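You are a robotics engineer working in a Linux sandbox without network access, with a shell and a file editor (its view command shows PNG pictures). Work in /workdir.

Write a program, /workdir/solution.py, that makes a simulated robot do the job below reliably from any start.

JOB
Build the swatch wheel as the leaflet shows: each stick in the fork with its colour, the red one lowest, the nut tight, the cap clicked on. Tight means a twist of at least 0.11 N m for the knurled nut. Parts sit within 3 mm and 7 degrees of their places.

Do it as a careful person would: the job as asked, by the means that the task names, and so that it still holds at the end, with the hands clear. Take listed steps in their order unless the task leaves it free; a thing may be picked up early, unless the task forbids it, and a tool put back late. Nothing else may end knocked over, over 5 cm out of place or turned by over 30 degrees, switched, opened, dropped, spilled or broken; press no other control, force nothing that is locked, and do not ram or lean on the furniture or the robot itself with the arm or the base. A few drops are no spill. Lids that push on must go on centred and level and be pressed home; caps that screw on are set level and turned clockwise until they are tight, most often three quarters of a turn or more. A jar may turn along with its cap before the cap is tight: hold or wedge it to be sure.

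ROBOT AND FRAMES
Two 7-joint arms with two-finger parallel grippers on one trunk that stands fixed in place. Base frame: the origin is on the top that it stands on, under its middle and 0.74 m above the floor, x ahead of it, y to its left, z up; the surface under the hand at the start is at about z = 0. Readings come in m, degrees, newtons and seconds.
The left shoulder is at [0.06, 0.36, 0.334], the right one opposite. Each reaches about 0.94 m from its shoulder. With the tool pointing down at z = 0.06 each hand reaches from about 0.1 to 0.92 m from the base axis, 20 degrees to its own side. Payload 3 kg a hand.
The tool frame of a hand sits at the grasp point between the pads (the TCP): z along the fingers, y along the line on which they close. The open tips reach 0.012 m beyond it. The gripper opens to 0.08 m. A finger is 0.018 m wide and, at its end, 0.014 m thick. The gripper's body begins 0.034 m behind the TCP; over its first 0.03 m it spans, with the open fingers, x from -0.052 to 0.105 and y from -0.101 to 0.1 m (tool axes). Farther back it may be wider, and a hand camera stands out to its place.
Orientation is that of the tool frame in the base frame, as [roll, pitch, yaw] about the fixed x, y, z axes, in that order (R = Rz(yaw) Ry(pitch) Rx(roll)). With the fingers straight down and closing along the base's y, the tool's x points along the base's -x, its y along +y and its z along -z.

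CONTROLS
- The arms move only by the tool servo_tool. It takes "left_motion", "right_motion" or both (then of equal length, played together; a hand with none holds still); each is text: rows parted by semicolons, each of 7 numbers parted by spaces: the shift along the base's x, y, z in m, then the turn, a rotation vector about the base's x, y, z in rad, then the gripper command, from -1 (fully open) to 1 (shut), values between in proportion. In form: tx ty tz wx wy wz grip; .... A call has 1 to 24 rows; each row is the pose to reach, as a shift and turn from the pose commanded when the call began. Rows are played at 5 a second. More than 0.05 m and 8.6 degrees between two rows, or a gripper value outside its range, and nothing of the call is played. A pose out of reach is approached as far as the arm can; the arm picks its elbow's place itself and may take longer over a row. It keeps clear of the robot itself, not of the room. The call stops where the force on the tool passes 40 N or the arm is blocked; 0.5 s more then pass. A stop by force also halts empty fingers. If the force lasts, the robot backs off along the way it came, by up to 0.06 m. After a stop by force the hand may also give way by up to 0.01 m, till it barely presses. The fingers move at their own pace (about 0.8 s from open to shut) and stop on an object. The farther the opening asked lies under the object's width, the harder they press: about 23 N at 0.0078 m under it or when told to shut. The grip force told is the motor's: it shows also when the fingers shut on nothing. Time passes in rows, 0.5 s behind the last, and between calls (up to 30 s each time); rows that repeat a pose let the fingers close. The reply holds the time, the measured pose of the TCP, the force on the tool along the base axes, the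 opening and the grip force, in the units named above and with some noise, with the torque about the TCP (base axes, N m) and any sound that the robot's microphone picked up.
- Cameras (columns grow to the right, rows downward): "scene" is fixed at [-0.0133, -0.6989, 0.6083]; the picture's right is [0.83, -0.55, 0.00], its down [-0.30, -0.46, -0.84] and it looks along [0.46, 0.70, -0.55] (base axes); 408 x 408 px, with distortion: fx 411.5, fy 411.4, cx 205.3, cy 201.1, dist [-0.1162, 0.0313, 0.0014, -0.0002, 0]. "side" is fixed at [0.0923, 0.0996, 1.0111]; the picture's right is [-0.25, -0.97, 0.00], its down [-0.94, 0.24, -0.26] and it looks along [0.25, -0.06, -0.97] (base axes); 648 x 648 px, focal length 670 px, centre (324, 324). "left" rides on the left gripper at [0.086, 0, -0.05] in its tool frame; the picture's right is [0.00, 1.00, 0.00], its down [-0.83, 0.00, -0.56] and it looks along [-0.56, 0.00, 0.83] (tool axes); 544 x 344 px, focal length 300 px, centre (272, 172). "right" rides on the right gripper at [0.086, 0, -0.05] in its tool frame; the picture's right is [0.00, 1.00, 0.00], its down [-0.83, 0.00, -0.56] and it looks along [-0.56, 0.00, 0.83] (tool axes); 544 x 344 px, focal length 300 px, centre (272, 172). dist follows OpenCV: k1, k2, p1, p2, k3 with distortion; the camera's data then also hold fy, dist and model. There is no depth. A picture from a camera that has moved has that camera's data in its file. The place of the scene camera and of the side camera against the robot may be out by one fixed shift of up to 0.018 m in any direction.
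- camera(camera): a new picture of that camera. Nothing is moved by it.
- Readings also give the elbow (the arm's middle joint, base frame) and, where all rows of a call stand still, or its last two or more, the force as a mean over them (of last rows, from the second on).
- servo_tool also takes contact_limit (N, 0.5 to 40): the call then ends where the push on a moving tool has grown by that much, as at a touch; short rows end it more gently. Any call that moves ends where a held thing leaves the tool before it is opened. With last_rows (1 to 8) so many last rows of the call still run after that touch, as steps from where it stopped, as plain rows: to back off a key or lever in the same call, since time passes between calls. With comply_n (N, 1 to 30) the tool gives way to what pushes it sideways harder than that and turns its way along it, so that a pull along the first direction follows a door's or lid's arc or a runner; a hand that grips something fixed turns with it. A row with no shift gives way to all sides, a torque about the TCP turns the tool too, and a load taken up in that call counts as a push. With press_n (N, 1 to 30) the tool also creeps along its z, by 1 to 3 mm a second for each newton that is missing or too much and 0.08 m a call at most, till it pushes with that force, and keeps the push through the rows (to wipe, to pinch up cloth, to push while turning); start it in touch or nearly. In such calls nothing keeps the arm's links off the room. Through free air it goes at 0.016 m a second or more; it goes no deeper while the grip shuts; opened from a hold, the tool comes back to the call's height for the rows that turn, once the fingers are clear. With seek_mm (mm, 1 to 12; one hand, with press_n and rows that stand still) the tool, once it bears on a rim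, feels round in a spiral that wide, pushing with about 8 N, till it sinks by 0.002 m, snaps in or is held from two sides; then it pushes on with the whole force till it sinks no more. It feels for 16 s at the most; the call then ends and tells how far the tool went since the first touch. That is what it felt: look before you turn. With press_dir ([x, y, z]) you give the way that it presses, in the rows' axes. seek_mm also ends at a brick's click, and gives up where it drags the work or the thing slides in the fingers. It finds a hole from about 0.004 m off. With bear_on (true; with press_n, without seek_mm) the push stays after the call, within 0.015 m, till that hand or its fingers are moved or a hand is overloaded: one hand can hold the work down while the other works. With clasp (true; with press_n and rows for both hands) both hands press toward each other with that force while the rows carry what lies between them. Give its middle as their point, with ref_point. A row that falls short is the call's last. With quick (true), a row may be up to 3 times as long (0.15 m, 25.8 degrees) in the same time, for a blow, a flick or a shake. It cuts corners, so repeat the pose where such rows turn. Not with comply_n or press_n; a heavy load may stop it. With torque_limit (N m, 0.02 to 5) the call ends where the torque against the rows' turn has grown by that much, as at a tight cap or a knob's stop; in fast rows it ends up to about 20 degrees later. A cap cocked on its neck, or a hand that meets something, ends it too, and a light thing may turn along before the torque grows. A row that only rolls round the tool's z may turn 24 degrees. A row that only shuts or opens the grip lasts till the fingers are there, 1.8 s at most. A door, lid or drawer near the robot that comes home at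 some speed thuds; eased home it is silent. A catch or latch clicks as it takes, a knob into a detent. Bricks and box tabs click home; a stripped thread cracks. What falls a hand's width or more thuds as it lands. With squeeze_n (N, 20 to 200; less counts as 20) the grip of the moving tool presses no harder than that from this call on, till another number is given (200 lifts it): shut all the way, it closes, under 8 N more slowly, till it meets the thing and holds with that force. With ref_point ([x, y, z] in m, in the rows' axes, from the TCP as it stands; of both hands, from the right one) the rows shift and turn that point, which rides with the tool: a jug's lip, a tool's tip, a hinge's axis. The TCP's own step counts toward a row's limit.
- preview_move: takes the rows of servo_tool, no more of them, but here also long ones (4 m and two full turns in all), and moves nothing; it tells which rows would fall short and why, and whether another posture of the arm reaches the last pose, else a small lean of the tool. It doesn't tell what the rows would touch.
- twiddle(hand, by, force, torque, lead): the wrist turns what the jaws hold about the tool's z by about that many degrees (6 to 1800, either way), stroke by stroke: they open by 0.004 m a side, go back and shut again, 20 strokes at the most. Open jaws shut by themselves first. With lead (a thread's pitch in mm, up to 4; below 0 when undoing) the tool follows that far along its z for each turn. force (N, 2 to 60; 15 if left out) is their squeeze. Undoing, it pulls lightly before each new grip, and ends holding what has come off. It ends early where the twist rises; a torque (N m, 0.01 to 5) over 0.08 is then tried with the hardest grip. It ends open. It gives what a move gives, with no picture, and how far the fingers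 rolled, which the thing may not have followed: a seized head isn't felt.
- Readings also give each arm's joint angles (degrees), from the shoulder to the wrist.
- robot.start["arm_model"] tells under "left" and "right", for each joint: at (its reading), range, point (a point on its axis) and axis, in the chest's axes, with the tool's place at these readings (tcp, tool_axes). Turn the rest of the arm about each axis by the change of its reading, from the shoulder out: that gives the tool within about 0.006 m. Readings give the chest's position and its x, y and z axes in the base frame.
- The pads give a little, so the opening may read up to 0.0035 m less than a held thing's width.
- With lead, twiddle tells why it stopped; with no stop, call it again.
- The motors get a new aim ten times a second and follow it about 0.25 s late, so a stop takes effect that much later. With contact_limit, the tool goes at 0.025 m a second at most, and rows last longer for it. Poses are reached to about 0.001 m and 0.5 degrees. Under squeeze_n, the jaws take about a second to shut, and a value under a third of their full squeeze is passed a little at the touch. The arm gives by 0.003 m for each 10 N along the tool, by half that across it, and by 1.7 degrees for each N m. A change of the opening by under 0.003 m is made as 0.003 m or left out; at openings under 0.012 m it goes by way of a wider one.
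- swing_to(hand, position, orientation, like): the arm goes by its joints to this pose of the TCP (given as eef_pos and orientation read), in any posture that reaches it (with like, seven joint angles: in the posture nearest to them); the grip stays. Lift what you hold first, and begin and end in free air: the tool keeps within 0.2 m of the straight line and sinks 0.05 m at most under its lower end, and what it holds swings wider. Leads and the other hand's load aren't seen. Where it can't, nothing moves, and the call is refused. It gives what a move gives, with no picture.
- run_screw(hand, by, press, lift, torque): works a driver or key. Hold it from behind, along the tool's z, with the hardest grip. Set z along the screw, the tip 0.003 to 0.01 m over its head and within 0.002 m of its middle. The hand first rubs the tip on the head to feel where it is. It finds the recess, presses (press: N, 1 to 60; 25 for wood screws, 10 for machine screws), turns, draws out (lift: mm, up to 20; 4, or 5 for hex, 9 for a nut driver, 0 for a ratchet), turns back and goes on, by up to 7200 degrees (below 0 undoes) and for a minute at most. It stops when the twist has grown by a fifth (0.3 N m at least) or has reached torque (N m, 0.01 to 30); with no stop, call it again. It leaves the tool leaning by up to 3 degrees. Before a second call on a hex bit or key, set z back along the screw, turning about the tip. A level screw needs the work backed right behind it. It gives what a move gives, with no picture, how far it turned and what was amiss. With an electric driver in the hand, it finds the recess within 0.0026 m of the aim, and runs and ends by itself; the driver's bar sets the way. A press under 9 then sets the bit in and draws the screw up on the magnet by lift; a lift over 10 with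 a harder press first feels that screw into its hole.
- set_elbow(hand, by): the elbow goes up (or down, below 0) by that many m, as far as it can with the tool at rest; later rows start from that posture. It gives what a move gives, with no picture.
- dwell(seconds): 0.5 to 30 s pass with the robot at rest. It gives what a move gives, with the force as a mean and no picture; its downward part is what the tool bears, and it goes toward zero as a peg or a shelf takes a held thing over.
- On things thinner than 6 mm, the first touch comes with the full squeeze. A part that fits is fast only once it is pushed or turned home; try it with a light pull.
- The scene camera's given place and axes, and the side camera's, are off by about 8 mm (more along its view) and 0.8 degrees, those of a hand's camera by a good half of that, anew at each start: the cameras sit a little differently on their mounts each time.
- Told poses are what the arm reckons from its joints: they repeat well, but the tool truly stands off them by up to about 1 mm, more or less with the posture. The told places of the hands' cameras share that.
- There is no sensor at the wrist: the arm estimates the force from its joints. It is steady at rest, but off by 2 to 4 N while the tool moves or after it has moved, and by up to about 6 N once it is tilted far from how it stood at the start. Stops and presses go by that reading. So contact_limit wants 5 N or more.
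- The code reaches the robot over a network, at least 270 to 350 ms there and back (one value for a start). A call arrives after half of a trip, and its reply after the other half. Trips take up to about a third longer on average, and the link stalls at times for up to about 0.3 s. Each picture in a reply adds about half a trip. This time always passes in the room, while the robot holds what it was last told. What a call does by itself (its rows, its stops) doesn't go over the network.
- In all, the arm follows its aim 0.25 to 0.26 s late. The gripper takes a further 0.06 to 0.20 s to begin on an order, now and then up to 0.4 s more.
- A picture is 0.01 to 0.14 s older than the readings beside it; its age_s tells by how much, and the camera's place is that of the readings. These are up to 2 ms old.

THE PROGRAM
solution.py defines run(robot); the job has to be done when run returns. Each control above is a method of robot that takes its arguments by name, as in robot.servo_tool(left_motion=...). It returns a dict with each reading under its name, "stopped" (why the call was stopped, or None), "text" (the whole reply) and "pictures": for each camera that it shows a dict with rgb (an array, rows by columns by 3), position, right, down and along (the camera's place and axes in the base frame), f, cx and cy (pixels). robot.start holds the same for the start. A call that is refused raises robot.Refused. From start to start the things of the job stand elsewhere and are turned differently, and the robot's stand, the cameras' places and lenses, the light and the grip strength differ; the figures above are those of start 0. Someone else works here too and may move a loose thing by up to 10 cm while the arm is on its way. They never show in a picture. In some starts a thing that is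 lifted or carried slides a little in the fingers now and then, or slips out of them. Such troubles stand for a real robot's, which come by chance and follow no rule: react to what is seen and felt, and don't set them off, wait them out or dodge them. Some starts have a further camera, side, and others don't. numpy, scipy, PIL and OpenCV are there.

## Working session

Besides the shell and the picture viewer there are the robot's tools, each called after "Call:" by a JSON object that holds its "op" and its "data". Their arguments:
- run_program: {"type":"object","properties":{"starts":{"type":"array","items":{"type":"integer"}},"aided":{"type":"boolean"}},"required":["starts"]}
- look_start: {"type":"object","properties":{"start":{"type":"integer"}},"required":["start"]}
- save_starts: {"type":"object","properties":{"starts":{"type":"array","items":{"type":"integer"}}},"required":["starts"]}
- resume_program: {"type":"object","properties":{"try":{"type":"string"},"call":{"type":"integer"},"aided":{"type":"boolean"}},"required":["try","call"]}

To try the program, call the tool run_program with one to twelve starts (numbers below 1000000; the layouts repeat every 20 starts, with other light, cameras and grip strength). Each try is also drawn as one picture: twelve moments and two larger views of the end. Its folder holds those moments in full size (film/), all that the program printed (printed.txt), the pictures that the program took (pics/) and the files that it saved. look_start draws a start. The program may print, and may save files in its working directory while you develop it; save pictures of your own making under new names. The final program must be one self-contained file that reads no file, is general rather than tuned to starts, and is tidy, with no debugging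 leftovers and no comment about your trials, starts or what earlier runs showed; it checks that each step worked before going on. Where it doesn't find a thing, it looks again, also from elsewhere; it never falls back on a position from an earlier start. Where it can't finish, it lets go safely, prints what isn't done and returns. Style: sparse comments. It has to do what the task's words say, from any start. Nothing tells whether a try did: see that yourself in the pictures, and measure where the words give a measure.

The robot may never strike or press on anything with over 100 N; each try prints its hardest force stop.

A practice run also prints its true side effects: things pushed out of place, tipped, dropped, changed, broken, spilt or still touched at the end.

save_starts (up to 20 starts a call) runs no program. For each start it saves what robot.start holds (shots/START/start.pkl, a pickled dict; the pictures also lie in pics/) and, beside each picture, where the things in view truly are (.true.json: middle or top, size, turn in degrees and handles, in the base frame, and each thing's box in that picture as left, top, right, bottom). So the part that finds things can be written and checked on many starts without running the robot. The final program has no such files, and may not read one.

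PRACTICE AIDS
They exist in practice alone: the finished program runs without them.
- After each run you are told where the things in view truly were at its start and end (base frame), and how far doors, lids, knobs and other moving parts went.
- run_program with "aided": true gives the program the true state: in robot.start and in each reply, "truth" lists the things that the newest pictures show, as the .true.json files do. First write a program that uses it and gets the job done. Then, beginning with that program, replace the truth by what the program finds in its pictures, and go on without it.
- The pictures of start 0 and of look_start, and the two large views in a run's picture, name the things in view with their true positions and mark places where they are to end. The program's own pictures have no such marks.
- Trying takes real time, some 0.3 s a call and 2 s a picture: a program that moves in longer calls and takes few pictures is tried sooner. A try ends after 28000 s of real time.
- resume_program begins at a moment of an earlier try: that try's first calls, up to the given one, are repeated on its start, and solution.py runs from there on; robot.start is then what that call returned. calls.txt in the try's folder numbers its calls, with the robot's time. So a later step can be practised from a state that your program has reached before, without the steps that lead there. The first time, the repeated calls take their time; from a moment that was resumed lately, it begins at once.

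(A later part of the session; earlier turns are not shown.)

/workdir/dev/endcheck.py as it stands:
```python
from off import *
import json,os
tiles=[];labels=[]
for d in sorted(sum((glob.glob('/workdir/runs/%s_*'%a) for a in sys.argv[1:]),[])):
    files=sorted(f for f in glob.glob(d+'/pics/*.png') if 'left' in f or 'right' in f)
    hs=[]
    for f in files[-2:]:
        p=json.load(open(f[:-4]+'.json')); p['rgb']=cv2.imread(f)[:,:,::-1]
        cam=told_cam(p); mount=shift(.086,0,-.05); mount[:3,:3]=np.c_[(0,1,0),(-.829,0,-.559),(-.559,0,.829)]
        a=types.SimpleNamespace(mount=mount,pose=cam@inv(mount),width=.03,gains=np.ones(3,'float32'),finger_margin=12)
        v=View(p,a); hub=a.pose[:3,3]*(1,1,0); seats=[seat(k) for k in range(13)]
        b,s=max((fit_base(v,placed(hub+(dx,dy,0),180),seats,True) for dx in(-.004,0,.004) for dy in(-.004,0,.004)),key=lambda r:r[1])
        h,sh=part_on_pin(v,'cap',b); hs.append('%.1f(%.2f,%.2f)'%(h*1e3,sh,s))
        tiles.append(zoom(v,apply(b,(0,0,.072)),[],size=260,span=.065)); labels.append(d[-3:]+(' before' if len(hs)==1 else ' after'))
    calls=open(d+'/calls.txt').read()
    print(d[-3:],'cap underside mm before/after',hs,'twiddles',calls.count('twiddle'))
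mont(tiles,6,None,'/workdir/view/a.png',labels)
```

Call:
{"op": "run_program", "data": {"starts": [210,211,212,213,214,215,216,217,218,219]}}

```text
start 210: the program ran to its end; ended at 1265 s after 645 calls; force stops 0; side effects: none; picture: runs/054_start210/film.png
truly, at the start (base frame, m): hub collar middle [0.241, 0.186, 0.006], turned 142.0 degrees; red display stick middle [0.354, 0.212, 0.018], turned -14.0 degrees; orange display stick middle [0.296, -0.264, 0.018], turned 30.0 degrees; yellow display stick middle [0.377, 0.305, 0.018], turned -14.0 degrees; green display stick middle [0.339, 0.15, 0.018], turned -14.0 degrees; teal display stick middle [0.328, -0.32, 0.018], turned 30.0 degrees; blue display stick middle [0.362, 0.243, 0.018], turned -14.0 degrees; purple display stick middle [0.28, -0.237, 0.018], turned 30.0 degrees; pink display stick middle [0.36, -0.375, 0.018], turned 30.0 degrees; white display stick middle [0.347, 0.181, 0.018], turned -14.0 degrees; beige display stick middle [0.312, -0.292, 0.018], turned 30.0 degrees; brown display stick middle [0.37, 0.274, 0.018], turned -14.0 degrees; grey display stick middle [0.332, 0.119, 0.018], turned -14.0 degrees; black display stick middle [0.344, -0.348, 0.018], turned 30.0 degrees; hub washer middle [0.235, 0.011, 0.004], turned 159.0 degrees; knurled nut middle [0.494, -0.105, 0.006], turned 2.0 degrees
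truly, at the end (base frame, m): red display stick middle [0.314, -0.049, 0.026], turned -180.0 degrees; orange display stick middle [0.32, -0.023, 0.028], turned 153.0 degrees; yellow display stick middle [0.337, -0.004, 0.03], turned 125.0 degrees; green display stick middle [0.363, 0.006, 0.032], turned 97.0 degrees; teal display stick middle [0.388, 0.002, 0.034], turned 69.0 degrees; blue display stick middle [0.41, -0.012, 0.037], turned 42.0 degrees; purple display stick middle [0.423, -0.037, 0.039], turned 14.0 degrees; pink display stick middle [0.423, -0.062, 0.041], turned -13.0 degrees; white display stick middle [0.411, -0.086, 0.043], turned -41.0 degrees; beige display stick middle [0.389, -0.101, 0.045], turned -69.0 degrees; brown display stick middle [0.362, -0.105, 0.047], turned -97.0 degrees; grey display stick middle [0.337, -0.095, 0.049], turned -125.0 degrees; black display stick middle [0.32, -0.075, 0.051], turned -152.0 degrees; hub washer middle [0.369, -0.049, 0.053], turned 157.0 degrees; knurled nut middle [0.369, -0.049, 0.065], turned 93.0 degrees; post cap middle [0.369, -0.049, 0.082], turned -173.0 degrees
Setback: the right arm cannot swing there: it found no way there; nothing moved
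The swatch wheel is built.

start 211: the program ran to its end; ended at 1290 s after 657 calls; force stops 0; side effects: none; picture: runs/054_start211/film.png
truly, at the start (base frame, m): hub collar middle [0.292, 0.125, 0.006], turned 82.0 degrees; red display stick middle [0.451, 0.225, 0.018], turned -24.0 degrees; orange display stick middle [0.357, -0.288, 0.018], turned 8.0 degrees; yellow display stick middle [0.49, 0.313, 0.018], turned -24.0 degrees; green display stick middle [0.425, 0.167, 0.018], turned -24.0 degrees; teal display stick middle [0.365, -0.352, 0.018], turned 8.0 degrees; blue display stick middle [0.464, 0.254, 0.018], turned -24.0 degrees; purple display stick middle [0.352, -0.257, 0.018], turned 8.0 degrees; pink display stick middle [0.374, -0.415, 0.018], turned 8.0 degrees; white display stick middle [0.438, 0.196, 0.018], turned -24.0 degrees; beige display stick middle [0.361, -0.32, 0.018], turned 8.0 degrees; brown display stick middle [0.477, 0.283, 0.018], turned -24.0 degrees; grey display stick middle [0.412, 0.137, 0.018], turned -24.0 degrees; black display stick middle [0.369, -0.384, 0.018], turned 8.0 degrees; hub washer middle [0.108, 0.091, 0.004], turned 2.0 degrees; knurled nut middle [0.121, -0.155, 0.006], turned 16.0 degrees
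truly, at the end (base frame, m): hub collar middle [0.37, -0.049, 0.018], turned 81.0 degrees; red display stick middle [0.314, -0.05, 0.026], turned -180.0 degrees; orange display stick middle [0.32, -0.024, 0.028], turned 152.0 degrees; yellow display stick middle [0.338, -0.004, 0.03], turned 125.0 degrees; green display stick middle [0.363, 0.005, 0.032], turned 97.0 degrees; teal display stick middle [0.39, 0.002, 0.034], turned 69.0 degrees; blue display stick middle [0.412, -0.013, 0.037], turned 42.0 degrees; purple display stick middle [0.424, -0.037, 0.039], turned 14.0 degrees; pink display stick middle [0.424, -0.063, 0.041], turned -14.0 degrees; white display stick middle [0.411, -0.086, 0.043], turned -41.0 degrees; beige display stick middle [0.39, -0.101, 0.045], turned -69.0 degrees; brown display stick middle [0.362, -0.104, 0.047], turned -97.0 degrees; grey display stick middle [0.338, -0.095, 0.049], turned -125.0 degrees; black display stick middle [0.321, -0.076, 0.051], turned -152.0 degrees; hub washer middle [0.37, -0.049, 0.053], turned 3.0 degrees; knurled nut middle [0.37, -0.049, 0.065], turned 158.0 degrees
Setback: the right arm cannot swing there: it found no way there; nothing moved
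The swatch wheel is built.

start 212: the program ran to its end; ended at 1282 s after 670 calls; force stops 0; side effects: none; picture: runs/054_start212/film.png
truly, at the start (base frame, m): hub collar middle [0.211, 0.271, 0.006], turned -145.0 degrees; red display stick middle [0.458, 0.296, 0.018], turned -2.0 degrees; orange display stick middle [0.337, -0.181, 0.018], turned -17.0 degrees; yellow display stick middle [0.461, 0.392, 0.018], turned -2.0 degrees; green display stick middle [0.455, 0.232, 0.018], turned -2.0 degrees; teal display stick middle [0.318, -0.242, 0.018], turned -17.0 degrees; blue display stick middle [0.459, 0.328, 0.018], turned -2.0 degrees; purple display stick middle [0.347, -0.15, 0.018], turned -17.0 degrees; pink display stick middle [0.3, -0.303, 0.018], turned -17.0 degrees; white display stick middle [0.456, 0.264, 0.018], turned -2.0 degrees; beige display stick middle [0.328, -0.211, 0.018], turned -17.0 degrees; brown display stick middle [0.46, 0.36, 0.018], turned -2.0 degrees; grey display stick middle [0.454, 0.2, 0.018], turned -2.0 degrees; black display stick middle [0.309, -0.272, 0.018], turned -17.0 degrees; hub washer middle [0.508, 0.067, 0.004], turned -42.0 degrees; knurled nut middle [0.495, -0.012, 0.006], turned 36.0 degrees
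truly, at the end (base frame, m): hub collar middle [0.366, -0.001, 0.018], turned 122.0 degrees; red display stick middle [0.31, -0.001, 0.026], turned 180.0 degrees; orange display stick middle [0.317, 0.025, 0.028], turned 152.0 degrees; yellow display stick middle [0.335, 0.045, 0.03], turned 125.0 degrees; green display stick middle [0.36, 0.055, 0.032], turned 97.0 degrees; teal display stick middle [0.385, 0.051, 0.034], turned 70.0 degrees; blue display stick middle [0.407, 0.036, 0.036], turned 42.0 degrees; purple display stick middle [0.42, 0.012, 0.039], turned 14.0 degrees; pink display stick middle [0.42, -0.014, 0.041], turned -14.0 degrees; white display stick middle [0.408, -0.037, 0.043], turned -41.0 degrees; beige display stick middle [0.386, -0.053, 0.045], turned -69.0 degrees; brown display stick middle [0.359, -0.056, 0.047], turned -97.0 degrees; grey display stick middle [0.334, -0.046, 0.049], turned -125.0 degrees; black display stick middle [0.317, -0.026, 0.051], turned -152.0 degrees; hub washer middle [0.366, -0.001, 0.053], turned -42.0 degrees; knurled nut middle [0.366, -0.001, 0.065], turned 48.0 degrees
The swatch wheel is built.

start 213: the program ran to its end; ended at 1280 s after 632 calls; force stops 1, the hardest at 40 N; side effects: none; picture: runs/054_start213/film.png
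truly, at the start (base frame, m): hub collar middle [0.2, -0.036, 0.006], turned -109.0 degrees; red display stick middle [0.285, 0.288, 0.018], turned -7.0 degrees; orange display stick middle [0.371, -0.111, 0.018], turned 5.0 degrees; yellow display stick middle [0.297, 0.384, 0.018], turned -7.0 degrees; green display stick middle [0.278, 0.225, 0.018], turned -7.0 degrees; teal display stick middle [0.376, -0.175, 0.018], turned 5.0 degrees; blue display stick middle [0.289, 0.32, 0.018], turned -7.0 degrees; purple display stick middle [0.368, -0.079, 0.018], turned 5.0 degrees; pink display stick middle [0.382, -0.238, 0.018], turned 5.0 degrees; white display stick middle [0.282, 0.256, 0.018], turned -7.0 degrees; beige display stick middle [0.373, -0.143, 0.018], turned 5.0 degrees; brown display stick middle [0.293, 0.352, 0.018], turned -7.0 degrees; grey display stick middle [0.274, 0.193, 0.018], turned -7.0 degrees; black display stick middle [0.379, -0.207, 0.018], turned 5.0 degrees; hub washer middle [0.157, 0.181, 0.004], turned 23.0 degrees; knurled nut middle [0.208, -0.147, 0.006], turned 174.0 degrees
truly, at the end (base frame, m): hub collar middle [0.319, 0.05, 0.018], turned -128.0 degrees; red display stick middle [0.263, 0.048, 0.026], turned -179.0 degrees; orange display stick middle [0.269, 0.074, 0.028], turned 154.0 degrees; yellow display stick middle [0.287, 0.094, 0.03], turned 126.0 degrees; green display stick middle [0.312, 0.104, 0.032], turned 98.0 degrees; teal display stick middle [0.338, 0.102, 0.034], turned 71.0 degrees; blue display stick middle [0.36, 0.088, 0.037], turned 43.0 degrees; purple display stick middle [0.373, 0.063, 0.039], turned 15.0 degrees; pink display stick middle [0.373, 0.037, 0.041], turned -12.0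 degrees; white display stick middle [0.362, 0.014, 0.043], turned -40.0 degrees; beige display stick middle [0.34, -0.003, 0.045], turned -69.0 degrees; brown display stick middle [0.313, -0.006, 0.047], turned -97.0 degrees; grey display stick middle [0.289, 0.004, 0.049], turned -124.0 degrees; black display stick middle [0.271, 0.022, 0.051], turned -151.0 degrees; hub washer middle [0.32, 0.05, 0.053], turned 158.0 degrees; knurled nut middle [0.319, 0.049, 0.065], turned 158.0 degrees
Setback: the cap slipped out of the fingers
The swatch wheel is built.

start 214: the program ran to its end; ended at 1213 s after 610 calls; force stops 1, the hardest at 40 N; side effects: none; picture: runs/054_start214/film.png
truly, at the start (base frame, m): hub collar middle [0.177, 0.19, 0.006], turned 117.0 degrees; red display stick middle [0.319, 0.455, 0.018], turned 35.0 degrees; orange display stick middle [0.413, -0.014, 0.018], turned -7.0 degrees; yellow display stick middle [0.265, 0.534, 0.018], turned 35.0 degrees; green display stick middle [0.355, 0.403, 0.018], turned 35.0 degrees; teal display stick middle [0.405, -0.078, 0.018], turned -7.0 degrees; blue display stick middle [0.301, 0.482, 0.018], turned 35.0 degrees; purple display stick middle [0.417, 0.017, 0.018], turned -7.0 degrees; pink display stick middle [0.398, -0.141, 0.018], turned -7.0 degrees; white display stick middle [0.337, 0.429, 0.018], turned 35.0 degrees; beige display stick middle [0.409, -0.046, 0.018], turned -7.0 degrees; brown display stick middle [0.283, 0.508, 0.018], turned 35.0 degrees; grey display stick middle [0.374, 0.376, 0.018], turned 35.0 degrees; black display stick middle [0.402, -0.11, 0.018], turned -7.0 degrees; hub washer middle [0.56, 0.516, 0.004], turned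 162.0 degrees; knurled nut middle [0.156, -0.162, 0.006], turned -172.0 degrees
truly, at the end (base frame, m): hub collar middle [0.37, 0.151, 0.018], turned 15.0 degrees; red display stick middle [0.314, 0.151, 0.026], turned -180.0 degrees; orange display stick middle [0.321, 0.177, 0.028], turned 152.0 degrees; yellow display stick middle [0.338, 0.196, 0.03], turned 125.0 degrees; green display stick middle [0.363, 0.206, 0.032], turned 97.0 degrees; teal display stick middle [0.389, 0.203, 0.034], turned 70.0 degrees; blue display stick middle [0.412, 0.188, 0.037], turned 42.0 degrees; purple display stick middle [0.423, 0.165, 0.039], turned 14.0 degrees; pink display stick middle [0.424, 0.139, 0.041], turned -13.0 degrees; white display stick middle [0.412, 0.115, 0.043], turned -41.0 degrees; beige display stick middle [0.39, 0.1, 0.045], turned -68.0 degrees; brown display stick middle [0.363, 0.096, 0.047], turned -96.0 degrees; grey display stick middle [0.338, 0.106, 0.049], turned -124.0 degrees; black display stick middle [0.321, 0.125, 0.051], turned -152.0 degrees; hub washer middle [0.37, 0.151, 0.053], turned 158.0 degrees; knurled nut middle [0.37, 0.151, 0.065], turned -7.0 degrees
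The swatch wheel is built.

start 215: the program ran to its end; ended at 1560 s after 791 calls; force stops 0; side effects: none; picture: runs/054_start215/film.png
truly, at the start (base frame, m): hub collar middle [0.512, 0.17, 0.006], turned -112.0 degrees; red display stick middle [0.34, 0.115, 0.018], turned 2.0 degrees; orange display stick middle [0.372, -0.324, 0.018], turned -10.0 degrees; yellow display stick middle [0.336, 0.211, 0.018], turned 2.0 degrees; green display stick middle [0.343, 0.052, 0.018], turned 2.0 degrees; teal display stick middle [0.361, -0.387, 0.018], turned -10.0 degrees; blue display stick middle [0.338, 0.147, 0.018], turned 2.0 degrees; purple display stick middle [0.378, -0.293, 0.018], turned -10.0 degrees; pink display stick middle [0.35, -0.45, 0.018], turned -10.0 degrees; white display stick middle [0.341, 0.084, 0.018], turned 2.0 degrees; beige display stick middle [0.367, -0.356, 0.018], turned -10.0 degrees; brown display stick middle [0.337, 0.179, 0.018], turned 2.0 degrees; grey display stick middle [0.344, 0.02, 0.018], turned 2.0 degrees; black display stick middle [0.355, -0.419, 0.018], turned -10.0 degrees; hub washer middle [0.567, 0.156, 0.004], turned 84.0 degrees; knurled nut middle [0.177, -0.177, 0.006], turned 136.0 degrees
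truly, at the end (base frame, m): hub collar middle [0.37, -0.148, 0.018], turned -21.0 degrees; red display stick middle [0.315, -0.148, 0.026], turned -180.0 degrees; orange display stick middle [0.32, -0.122, 0.028], turned 153.0 degrees; yellow display stick middle [0.339, -0.103, 0.03], turned 124.0 degrees; green display stick middle [0.364, -0.093, 0.032], turned 97.0 degrees; teal display stick middle [0.39, -0.097, 0.034], turned 69.0 degrees; blue display stick middle [0.412, -0.112, 0.036], turned 41.0 degrees; purple display stick middle [0.423, -0.135, 0.039], turned 14.0 degrees; pink display stick middle [0.424, -0.162, 0.041], turned -14.0 degrees; white display stick middle [0.411, -0.185, 0.043], turned -42.0 degrees; beige display stick middle [0.389, -0.2, 0.045], turned -69.0 degrees; brown display stick middle [0.363, -0.203, 0.047], turned -97.0 degrees; grey display stick middle [0.339, -0.194, 0.049], turned -124.0 degrees; black display stick middle [0.321, -0.174, 0.051], turned -152.0 degrees; hub washer middle [0.37, -0.148, 0.053], turned -176.0 degrees; knurled nut middle [0.37, -0.148, 0.065], turned -69.0 degrees
Setback: the blue stick slipped out of the fingers
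Setback: the right arm was stopped on its way: stopped (right hand): the held thing left the tool; the commanded pose is now the measured one
Setback: the left hand did not get through: stopped in row 10 (left hand): the force on the tool changed by as much as was asked; the commanded pose now lies on the row's line, as far along as the tool got
Setback: the left hand did not get through: stopped in row 9 (left hand): the force on the tool changed by as much as was asked; the commanded pose now lies on the row's line, as far along as the tool got
Setback: the left hand did not get through: stopped in row 9 (left hand): the force on the tool changed by as much as was asked; the commanded pose now lies on the row's line, as far along as the tool got
The swatch wheel is built.

start 216: the program ran to its end; ended at 1367 s after 692 calls; force stops 0; side effects: none; picture: runs/054_start216/film.png
truly, at the start (base frame, m): hub collar middle [0.197, -0.184, 0.006], turned -78.0 degrees; red display stick middle [0.362, 0.09, 0.018], turned 8.0 degrees; orange display stick middle [0.327, -0.396, 0.018], turned -9.0 degrees; yellow display stick middle [0.348, 0.185, 0.018], turned 8.0 degrees; green display stick middle [0.371, 0.026, 0.018], turned 8.0 degrees; teal display stick middle [0.317, -0.459, 0.018], turned -9.0 degrees; blue display stick middle [0.357, 0.121, 0.018], turned 8.0 degrees; purple display stick middle [0.332, -0.365, 0.018], turned -9.0 degrees; pink display stick middle [0.307, -0.523, 0.018], turned -9.0 degrees; white display stick middle [0.366, 0.058, 0.018], turned 8.0 degrees; beige display stick middle [0.322, -0.428, 0.018], turned -9.0 degrees; brown display stick middle [0.353, 0.153, 0.018], turned 8.0 degrees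; grey display stick middle [0.375, -0.005, 0.018], turned 8.0 degrees; black display stick middle [0.312, -0.491, 0.018], turned -9.0 degrees; hub washer middle [0.205, 0.009, 0.004], turned 102.0 degrees; knurled nut middle [0.184, -0.132, 0.006], turned 153.0 degrees
truly, at the end (base frame, m): hub collar middle [0.37, -0.148, 0.018], turned -177.0 degrees; red display stick middle [0.314, -0.148, 0.026], turned -179.0 degrees; orange display stick middle [0.32, -0.123, 0.028], turned 153.0 degrees; yellow display stick middle [0.338, -0.103, 0.03], turned 125.0 degrees; green display stick middle [0.363, -0.093, 0.032], turned 97.0 degrees; teal display stick middle [0.389, -0.096, 0.034], turned 69.0 degrees; blue display stick middle [0.411, -0.112, 0.036], turned 42.0 degrees; purple display stick middle [0.424, -0.135, 0.039], turned 14.0 degrees; pink display stick middle [0.423, -0.161, 0.041], turned -14.0 degrees; white display stick middle [0.411, -0.184, 0.043], turned -41.0 degrees; beige display stick middle [0.389, -0.2, 0.045], turned -69.0 degrees; brown display stick middle [0.363, -0.203, 0.047], turned -97.0 degrees; grey display stick middle [0.338, -0.193, 0.049], turned -124.0 degrees; black display stick middle [0.32, -0.173, 0.051], turned -152.0 degrees; hub washer middle [0.37, -0.148, 0.053], turned 65.0 degrees; knurled nut middle [0.37, -0.148, 0.065], turned 138.0 degrees
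Setback: the grey stick is not where it was
Setback: the right arm cannot swing there: it found no way there; nothing moved
The swatch wheel is built.

start 217: the program ran to its end; ended at 1344 s after 662 calls; force stops 0; side effects: none; picture: runs/054_start217/film.png
truly, at the start (base frame, m): hub collar middle [0.488, 0.177, 0.006], turned 62.0 degrees; red display stick middle [0.339, 0.343, 0.018], turned -8.0 degrees; orange display stick middle [0.397, -0.174, 0.018], turned -1.0 degrees; yellow display stick middle [0.352, 0.438, 0.018], turned -8.0 degrees; green display stick middle [0.33, 0.28, 0.018], turned -8.0 degrees; teal display stick middle [0.396, -0.238, 0.018], turned -1.0 degrees; blue display stick middle [0.343, 0.375, 0.018], turned -8.0 degrees; purple display stick middle [0.397, -0.142, 0.018], turned -1.0 degrees; pink display stick middle [0.394, -0.302, 0.018], turned -1.0 degrees; white display stick middle [0.335, 0.311, 0.018], turned -8.0 degrees; beige display stick middle [0.396, -0.206, 0.018], turned -1.0 degrees; brown display stick middle [0.348, 0.406, 0.018], turned -8.0 degrees; grey display stick middle [0.326, 0.248, 0.018], turned -8.0 degrees; black display stick middle [0.395, -0.27, 0.018], turned -1.0 degrees; hub washer middle [0.231, 0.345, 0.004], turned 154.0 degrees; knurled nut middle [0.084, -0.189, 0.006], turned 47.0 degrees
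truly, at the end (base frame, m): hub collar middle [0.369, 0.051, 0.018], turned 68.0 degrees; red display stick middle [0.314, 0.05, 0.026], turned -179.0 degrees; orange display stick middle [0.32, 0.076, 0.028], turned 153.0 degrees; yellow display stick middle [0.337, 0.096, 0.03], turned 125.0 degrees; green display stick middle [0.362, 0.106, 0.032], turned 97.0 degrees; teal display stick middle [0.389, 0.103, 0.034], turned 69.0 degrees; blue display stick middle [0.411, 0.088, 0.037], turned 41.0 degrees; purple display stick middle [0.423, 0.065, 0.039], turned 14.0 degrees; pink display stick middle [0.423, 0.038, 0.041], turned -13.0 degrees; white display stick middle [0.411, 0.014, 0.043], turned -41.0 degrees; beige display stick middle [0.389, 0.0, 0.045], turned -69.0 degrees; brown display stick middle [0.362, -0.004, 0.047], turned -97.0 degrees; grey display stick middle [0.338, 0.005, 0.049], turned -124.0 degrees; black display stick middle [0.32, 0.025, 0.051], turned -152.0 degrees; hub washer middle [0.369, 0.052, 0.053], turned 22.0 degrees; knurled nut middle [0.369, 0.051, 0.065], turned -4.0 degrees
The swatch wheel is built.

start 218: the program ran to its end; ended at 1284 s after 641 calls; force stops 0; side effects: none; picture: runs/054_start218/film.png
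truly, at the start (base frame, m): hub collar middle [0.334, 0.05, 0.006], turned 36.0 degrees; red display stick middle [0.45, 0.09, 0.018], turned -12.0 degrees; orange display stick middle [0.427, -0.366, 0.018], turned 15.0 degrees; yellow display stick middle [0.47, 0.184, 0.018], turned -12.0 degrees; green display stick middle [0.436, 0.028, 0.018], turned -12.0 degrees; teal display stick middle [0.443, -0.428, 0.018], turned 15.0 degrees; blue display stick middle [0.456, 0.122, 0.018], turned -12.0 degrees; purple display stick middle [0.419, -0.335, 0.018], turned 15.0 degrees; pink display stick middle [0.46, -0.49, 0.018], turned 15.0 degrees; white display stick middle [0.443, 0.059, 0.018], turned -12.0 degrees; beige display stick middle [0.435, -0.397, 0.018], turned 15.0 degrees; brown display stick middle [0.463, 0.153, 0.018], turned -12.0 degrees; grey display stick middle [0.43, -0.004, 0.018], turned -12.0 degrees; black display stick middle [0.451, -0.459, 0.018], turned 15.0 degrees; hub washer middle [0.269, 0.292, 0.004], turned 16.0 degrees; knurled nut middle [0.295, -0.029, 0.006], turned -11.0 degrees
truly, at the end (base frame, m): hub collar middle [0.371, -0.15, 0.018], turned 35.0 degrees; red display stick middle [0.315, -0.151, 0.026], turned 180.0 degrees; orange display stick middle [0.321, -0.125, 0.028], turned 152.0 degrees; yellow display stick middle [0.339, -0.104, 0.03], turned 125.0 degrees; green display stick middle [0.365, -0.095, 0.032], turned 97.0 degrees; teal display stick middle [0.391, -0.099, 0.034], turned 69.0 degrees; blue display stick middle [0.412, -0.113, 0.037], turned 41.0 degrees; purple display stick middle [0.424, -0.137, 0.039], turned 14.0 degrees; pink display stick middle [0.424, -0.163, 0.041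], turned -14.0 degrees; white display stick middle [0.412, -0.188, 0.043], turned -42.0 degrees; beige display stick middle [0.39, -0.202, 0.045], turned -70.0 degrees; brown display stick middle [0.364, -0.205, 0.047], turned -97.0 degrees; grey display stick middle [0.339, -0.195, 0.049], turned -125.0 degrees; black display stick middle [0.322, -0.176, 0.051], turned -152.0 degrees; hub washer middle [0.37, -0.15, 0.053], turned -61.0 degrees; knurled nut middle [0.371, -0.15, 0.065], turned 23.0 degrees
The swatch wheel is built.

start 219: the program ran to its end; ended at 1428 s after 683 calls; force stops 0; side effects: none; picture: runs/054_start219/film.png
truly, at the start (base frame, m): hub collar middle [0.118, 0.043, 0.006], turned 114.0 degrees; red display stick middle [0.361, 0.175, 0.018], turned 12.0 degrees; orange display stick middle [0.323, -0.308, 0.018], turned 37.0 degrees; yellow display stick middle [0.34, 0.269, 0.018], turned 12.0 degrees; green display stick middle [0.375, 0.113, 0.018], turned 12.0 degrees; teal display stick middle [0.362, -0.359, 0.018], turned 37.0 degrees; blue display stick middle [0.354, 0.207, 0.018], turned 12.0 degrees; purple display stick middle [0.304, -0.282, 0.018], turned 37.0 degrees; pink display stick middle [0.4, -0.41, 0.018], turned 37.0 degrees; white display stick middle [0.368, 0.144, 0.018], turned 12.0 degrees; beige display stick middle [0.343, -0.333, 0.018], turned 37.0 degrees; brown display stick middle [0.347, 0.238, 0.018], turned 12.0 degrees; grey display stick middle [0.381, 0.082, 0.018], turned 12.0 degrees; black display stick middle [0.381, -0.384, 0.018], turned 37.0 degrees; hub washer middle [0.237, 0.084, 0.004], turned -163.0 degrees; knurled nut middle [0.035, -0.198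, 0.006], turned -37.0 degrees
truly, at the end (base frame, m): hub collar middle [0.268, -0.099, 0.018], turned -172.0 degrees; red display stick middle [0.212, -0.099, 0.026], turned -180.0 degrees; orange display stick middle [0.219, -0.073, 0.028], turned 152.0 degrees; yellow display stick middle [0.237, -0.054, 0.03], turned 125.0 degrees; green display stick middle [0.261, -0.045, 0.032], turned 97.0 degrees; teal display stick middle [0.288, -0.047, 0.034], turned 69.0 degrees; blue display stick middle [0.31, -0.062, 0.037], turned 42.0 degrees; purple display stick middle [0.322, -0.087, 0.039], turned 14.0 degrees; pink display stick middle [0.322, -0.112, 0.041], turned -13.0 degrees; white display stick middle [0.309, -0.137, 0.043], turned -42.0 degrees; beige display stick middle [0.287, -0.151, 0.045], turned -69.0 degrees; brown display stick middle [0.261, -0.155, 0.047], turned -97.0 degrees; grey display stick middle [0.237, -0.145, 0.049], turned -125.0 degrees; black display stick middle [0.219, -0.125, 0.051], turned -153.0 degrees; hub washer middle [0.268, -0.099, 0.053], turned -63.0 degrees; knurled nut middle [0.268, -0.1, 0.065], turned -31.0 degrees
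Setback: the left hand did not get through: fell short
The swatch wheel is built.
```

```bash
cd /workdir/dev; python3 endcheck.py 054; for s in 212 213 214; do echo $s; tail -16 ../runs/054_start$s/calls.txt | cut -c1-90 | tr '\n' ';'; echo; done; cat ../runs/054_start213/printed.txt | head
```

```text
210 cap underside mm before/after ['74.1(0.95,0.96)', '72.6(0.95,0.97)'] twiddles 19
211 cap underside mm before/after ['74.1(0.99,0.97)', '72.9(0.95,0.97)'] twiddles 17
212 cap underside mm before/after ['74.1(0.94,0.97)', '72.7(0.90,0.97)'] twiddles 19
213 cap underside mm before/after ['74.1(0.94,0.96)', '72.8(0.93,0.96)'] twiddles 18
214 cap underside mm before/after ['73.8(0.93,0.98)', '72.9(0.96,0.98)'] twiddles 19
215 cap underside mm before/after ['74.1(0.95,0.95)', '72.7(0.96,0.96)'] twiddles 19
216 cap underside mm before/after ['74.2(0.96,0.98)', '72.7(0.93,0.97)'] twiddles 19
217 cap underside mm before/after ['74.1(0.89,0.96)', '72.7(0.91,0.96)'] twiddles 18
218 cap underside mm before/after ['74.2(0.95,0.97)', '72.9(0.91,0.96)'] twiddles 17
219 cap underside mm before/after ['73.8(0.96,0.96)', '72.5(0.97,0.95)'] twiddles 18
212
655 1258.2 s servo_tool;656 1260.5 s servo_tool;657 1261.9 s servo_tool;658 1263.3 s servo_tool;659 1264.5 s servo_tool;660 1264.8 s camera;661 1266.2 s swing_to;662 1267.6 s servo_tool;663 1267.9 s camera;664 1269.9 s servo_tool;665 1271.3 s servo_tool;666 1274.6 s servo_tool;667 1276.5 s servo_tool;668 1276.8 s camera;669 1279.4 s swing_to;670 1281.8 s swing_to;
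213
617 1255.5 s servo_tool;618 1258.2 s servo_tool;619 1259.6 s servo_tool;620 1261.0 s servo_tool;621 1262.3 s servo_tool;622 1262.6 s camera;623 1264.0 s swing_to;624 1265.5 s servo_tool;625 1265.9 s camera;626 1268.0 s servo_tool;627 1269.3 s servo_tool;628 1272.8 s servo_tool;629 1274.3 s servo_tool;630 1274.6 s camera;631 1277.4 s swing_to;632 1279.8 s swing_to;
214
595 1189.0 s servo_tool;596 1191.7 s servo_tool;597 1192.9 s servo_tool;598 1194.3 s servo_tool;599 1195.6 s servo_tool;600 1196.0 s camera;601 1197.3 s swing_to;602 1198.7 s servo_tool;603 1199.1 s camera;604 1201.1 s servo_tool;605 1202.5 s servo_tool;606 1206.1 s servo_tool;607 1207.5 s servo_tool;608 1207.9 s camera;609 1210.7 s swing_to;610 1213.3 s swing_to;
Setback: the cap slipped out of the fingers
The swatch wheel is built.
```

View /workdir/view/a.png

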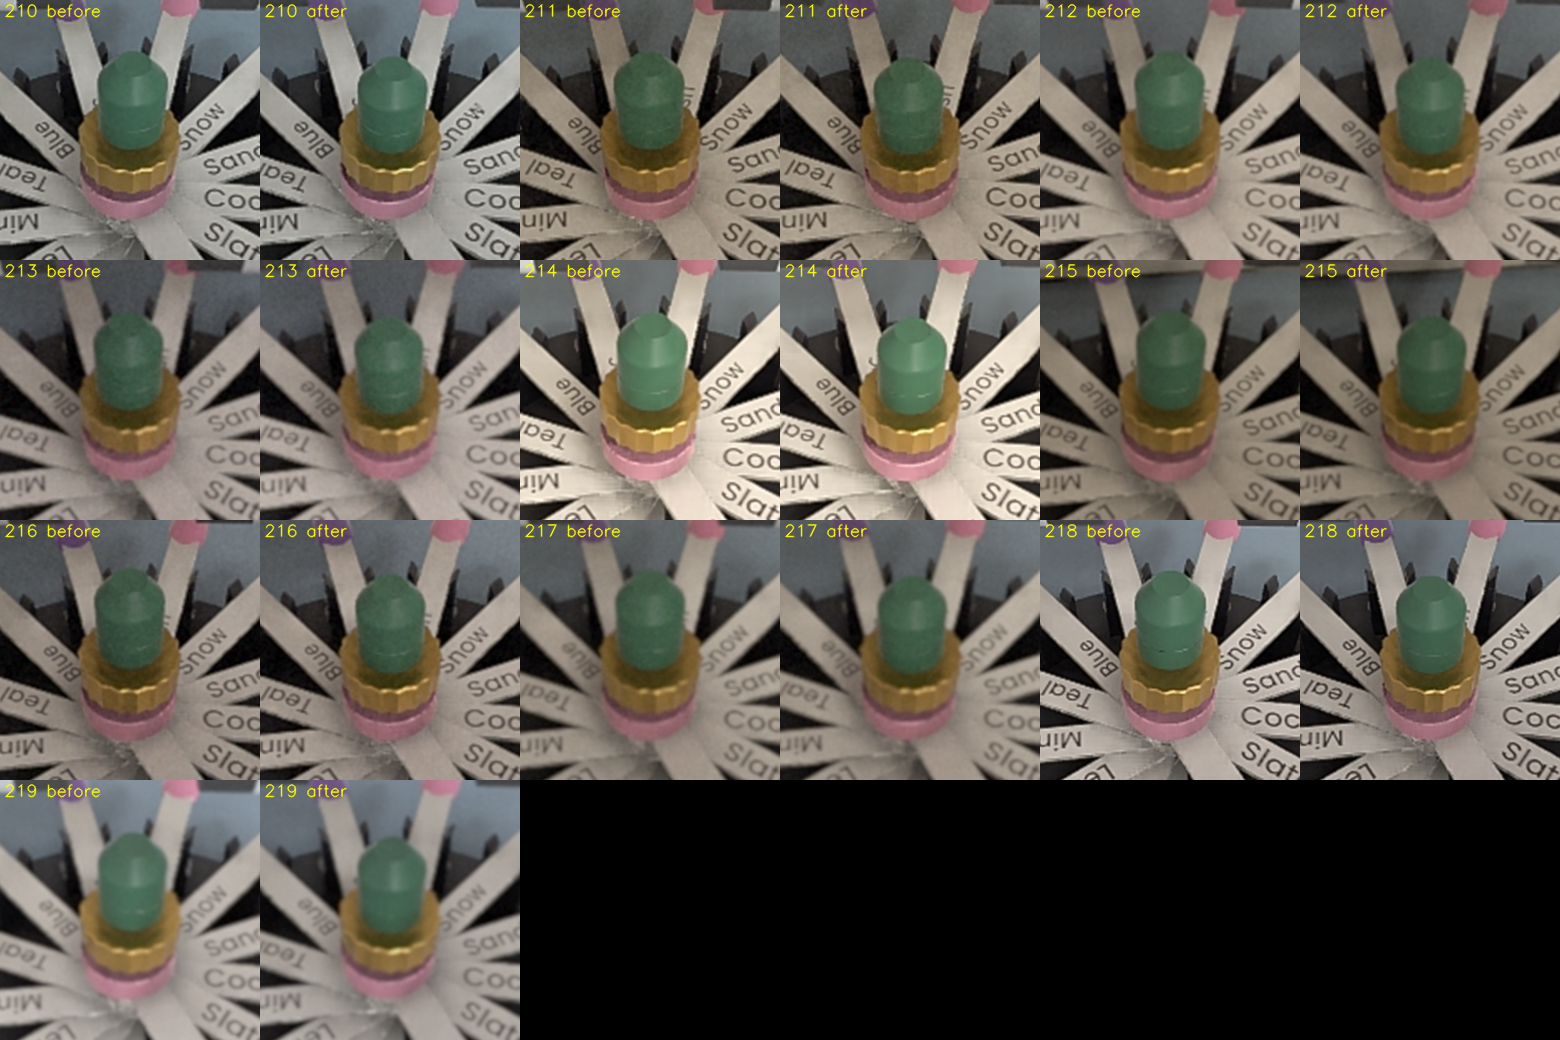

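```bash
cd /workdir && md5sum solution.py dev/final_v9.py && wc -l solution.py && ls && ls -d */054* 2>/dev/null | head
```

```text
234e38f8197764857e4be1bb8f0cf271  solution.py
234e38f8197764857e4be1bb8f0cf271  dev/final_v9.py
1902 solution.py
__pycache__
dev
pics
runs
shots
solution.py
src
start0
view
runs/054_start210
runs/054_start211
runs/054_start212
runs/054_start213
runs/054_start214
runs/054_start215
runs/054_start216
runs/054_start217
runs/054_start218
runs/054_start219
```

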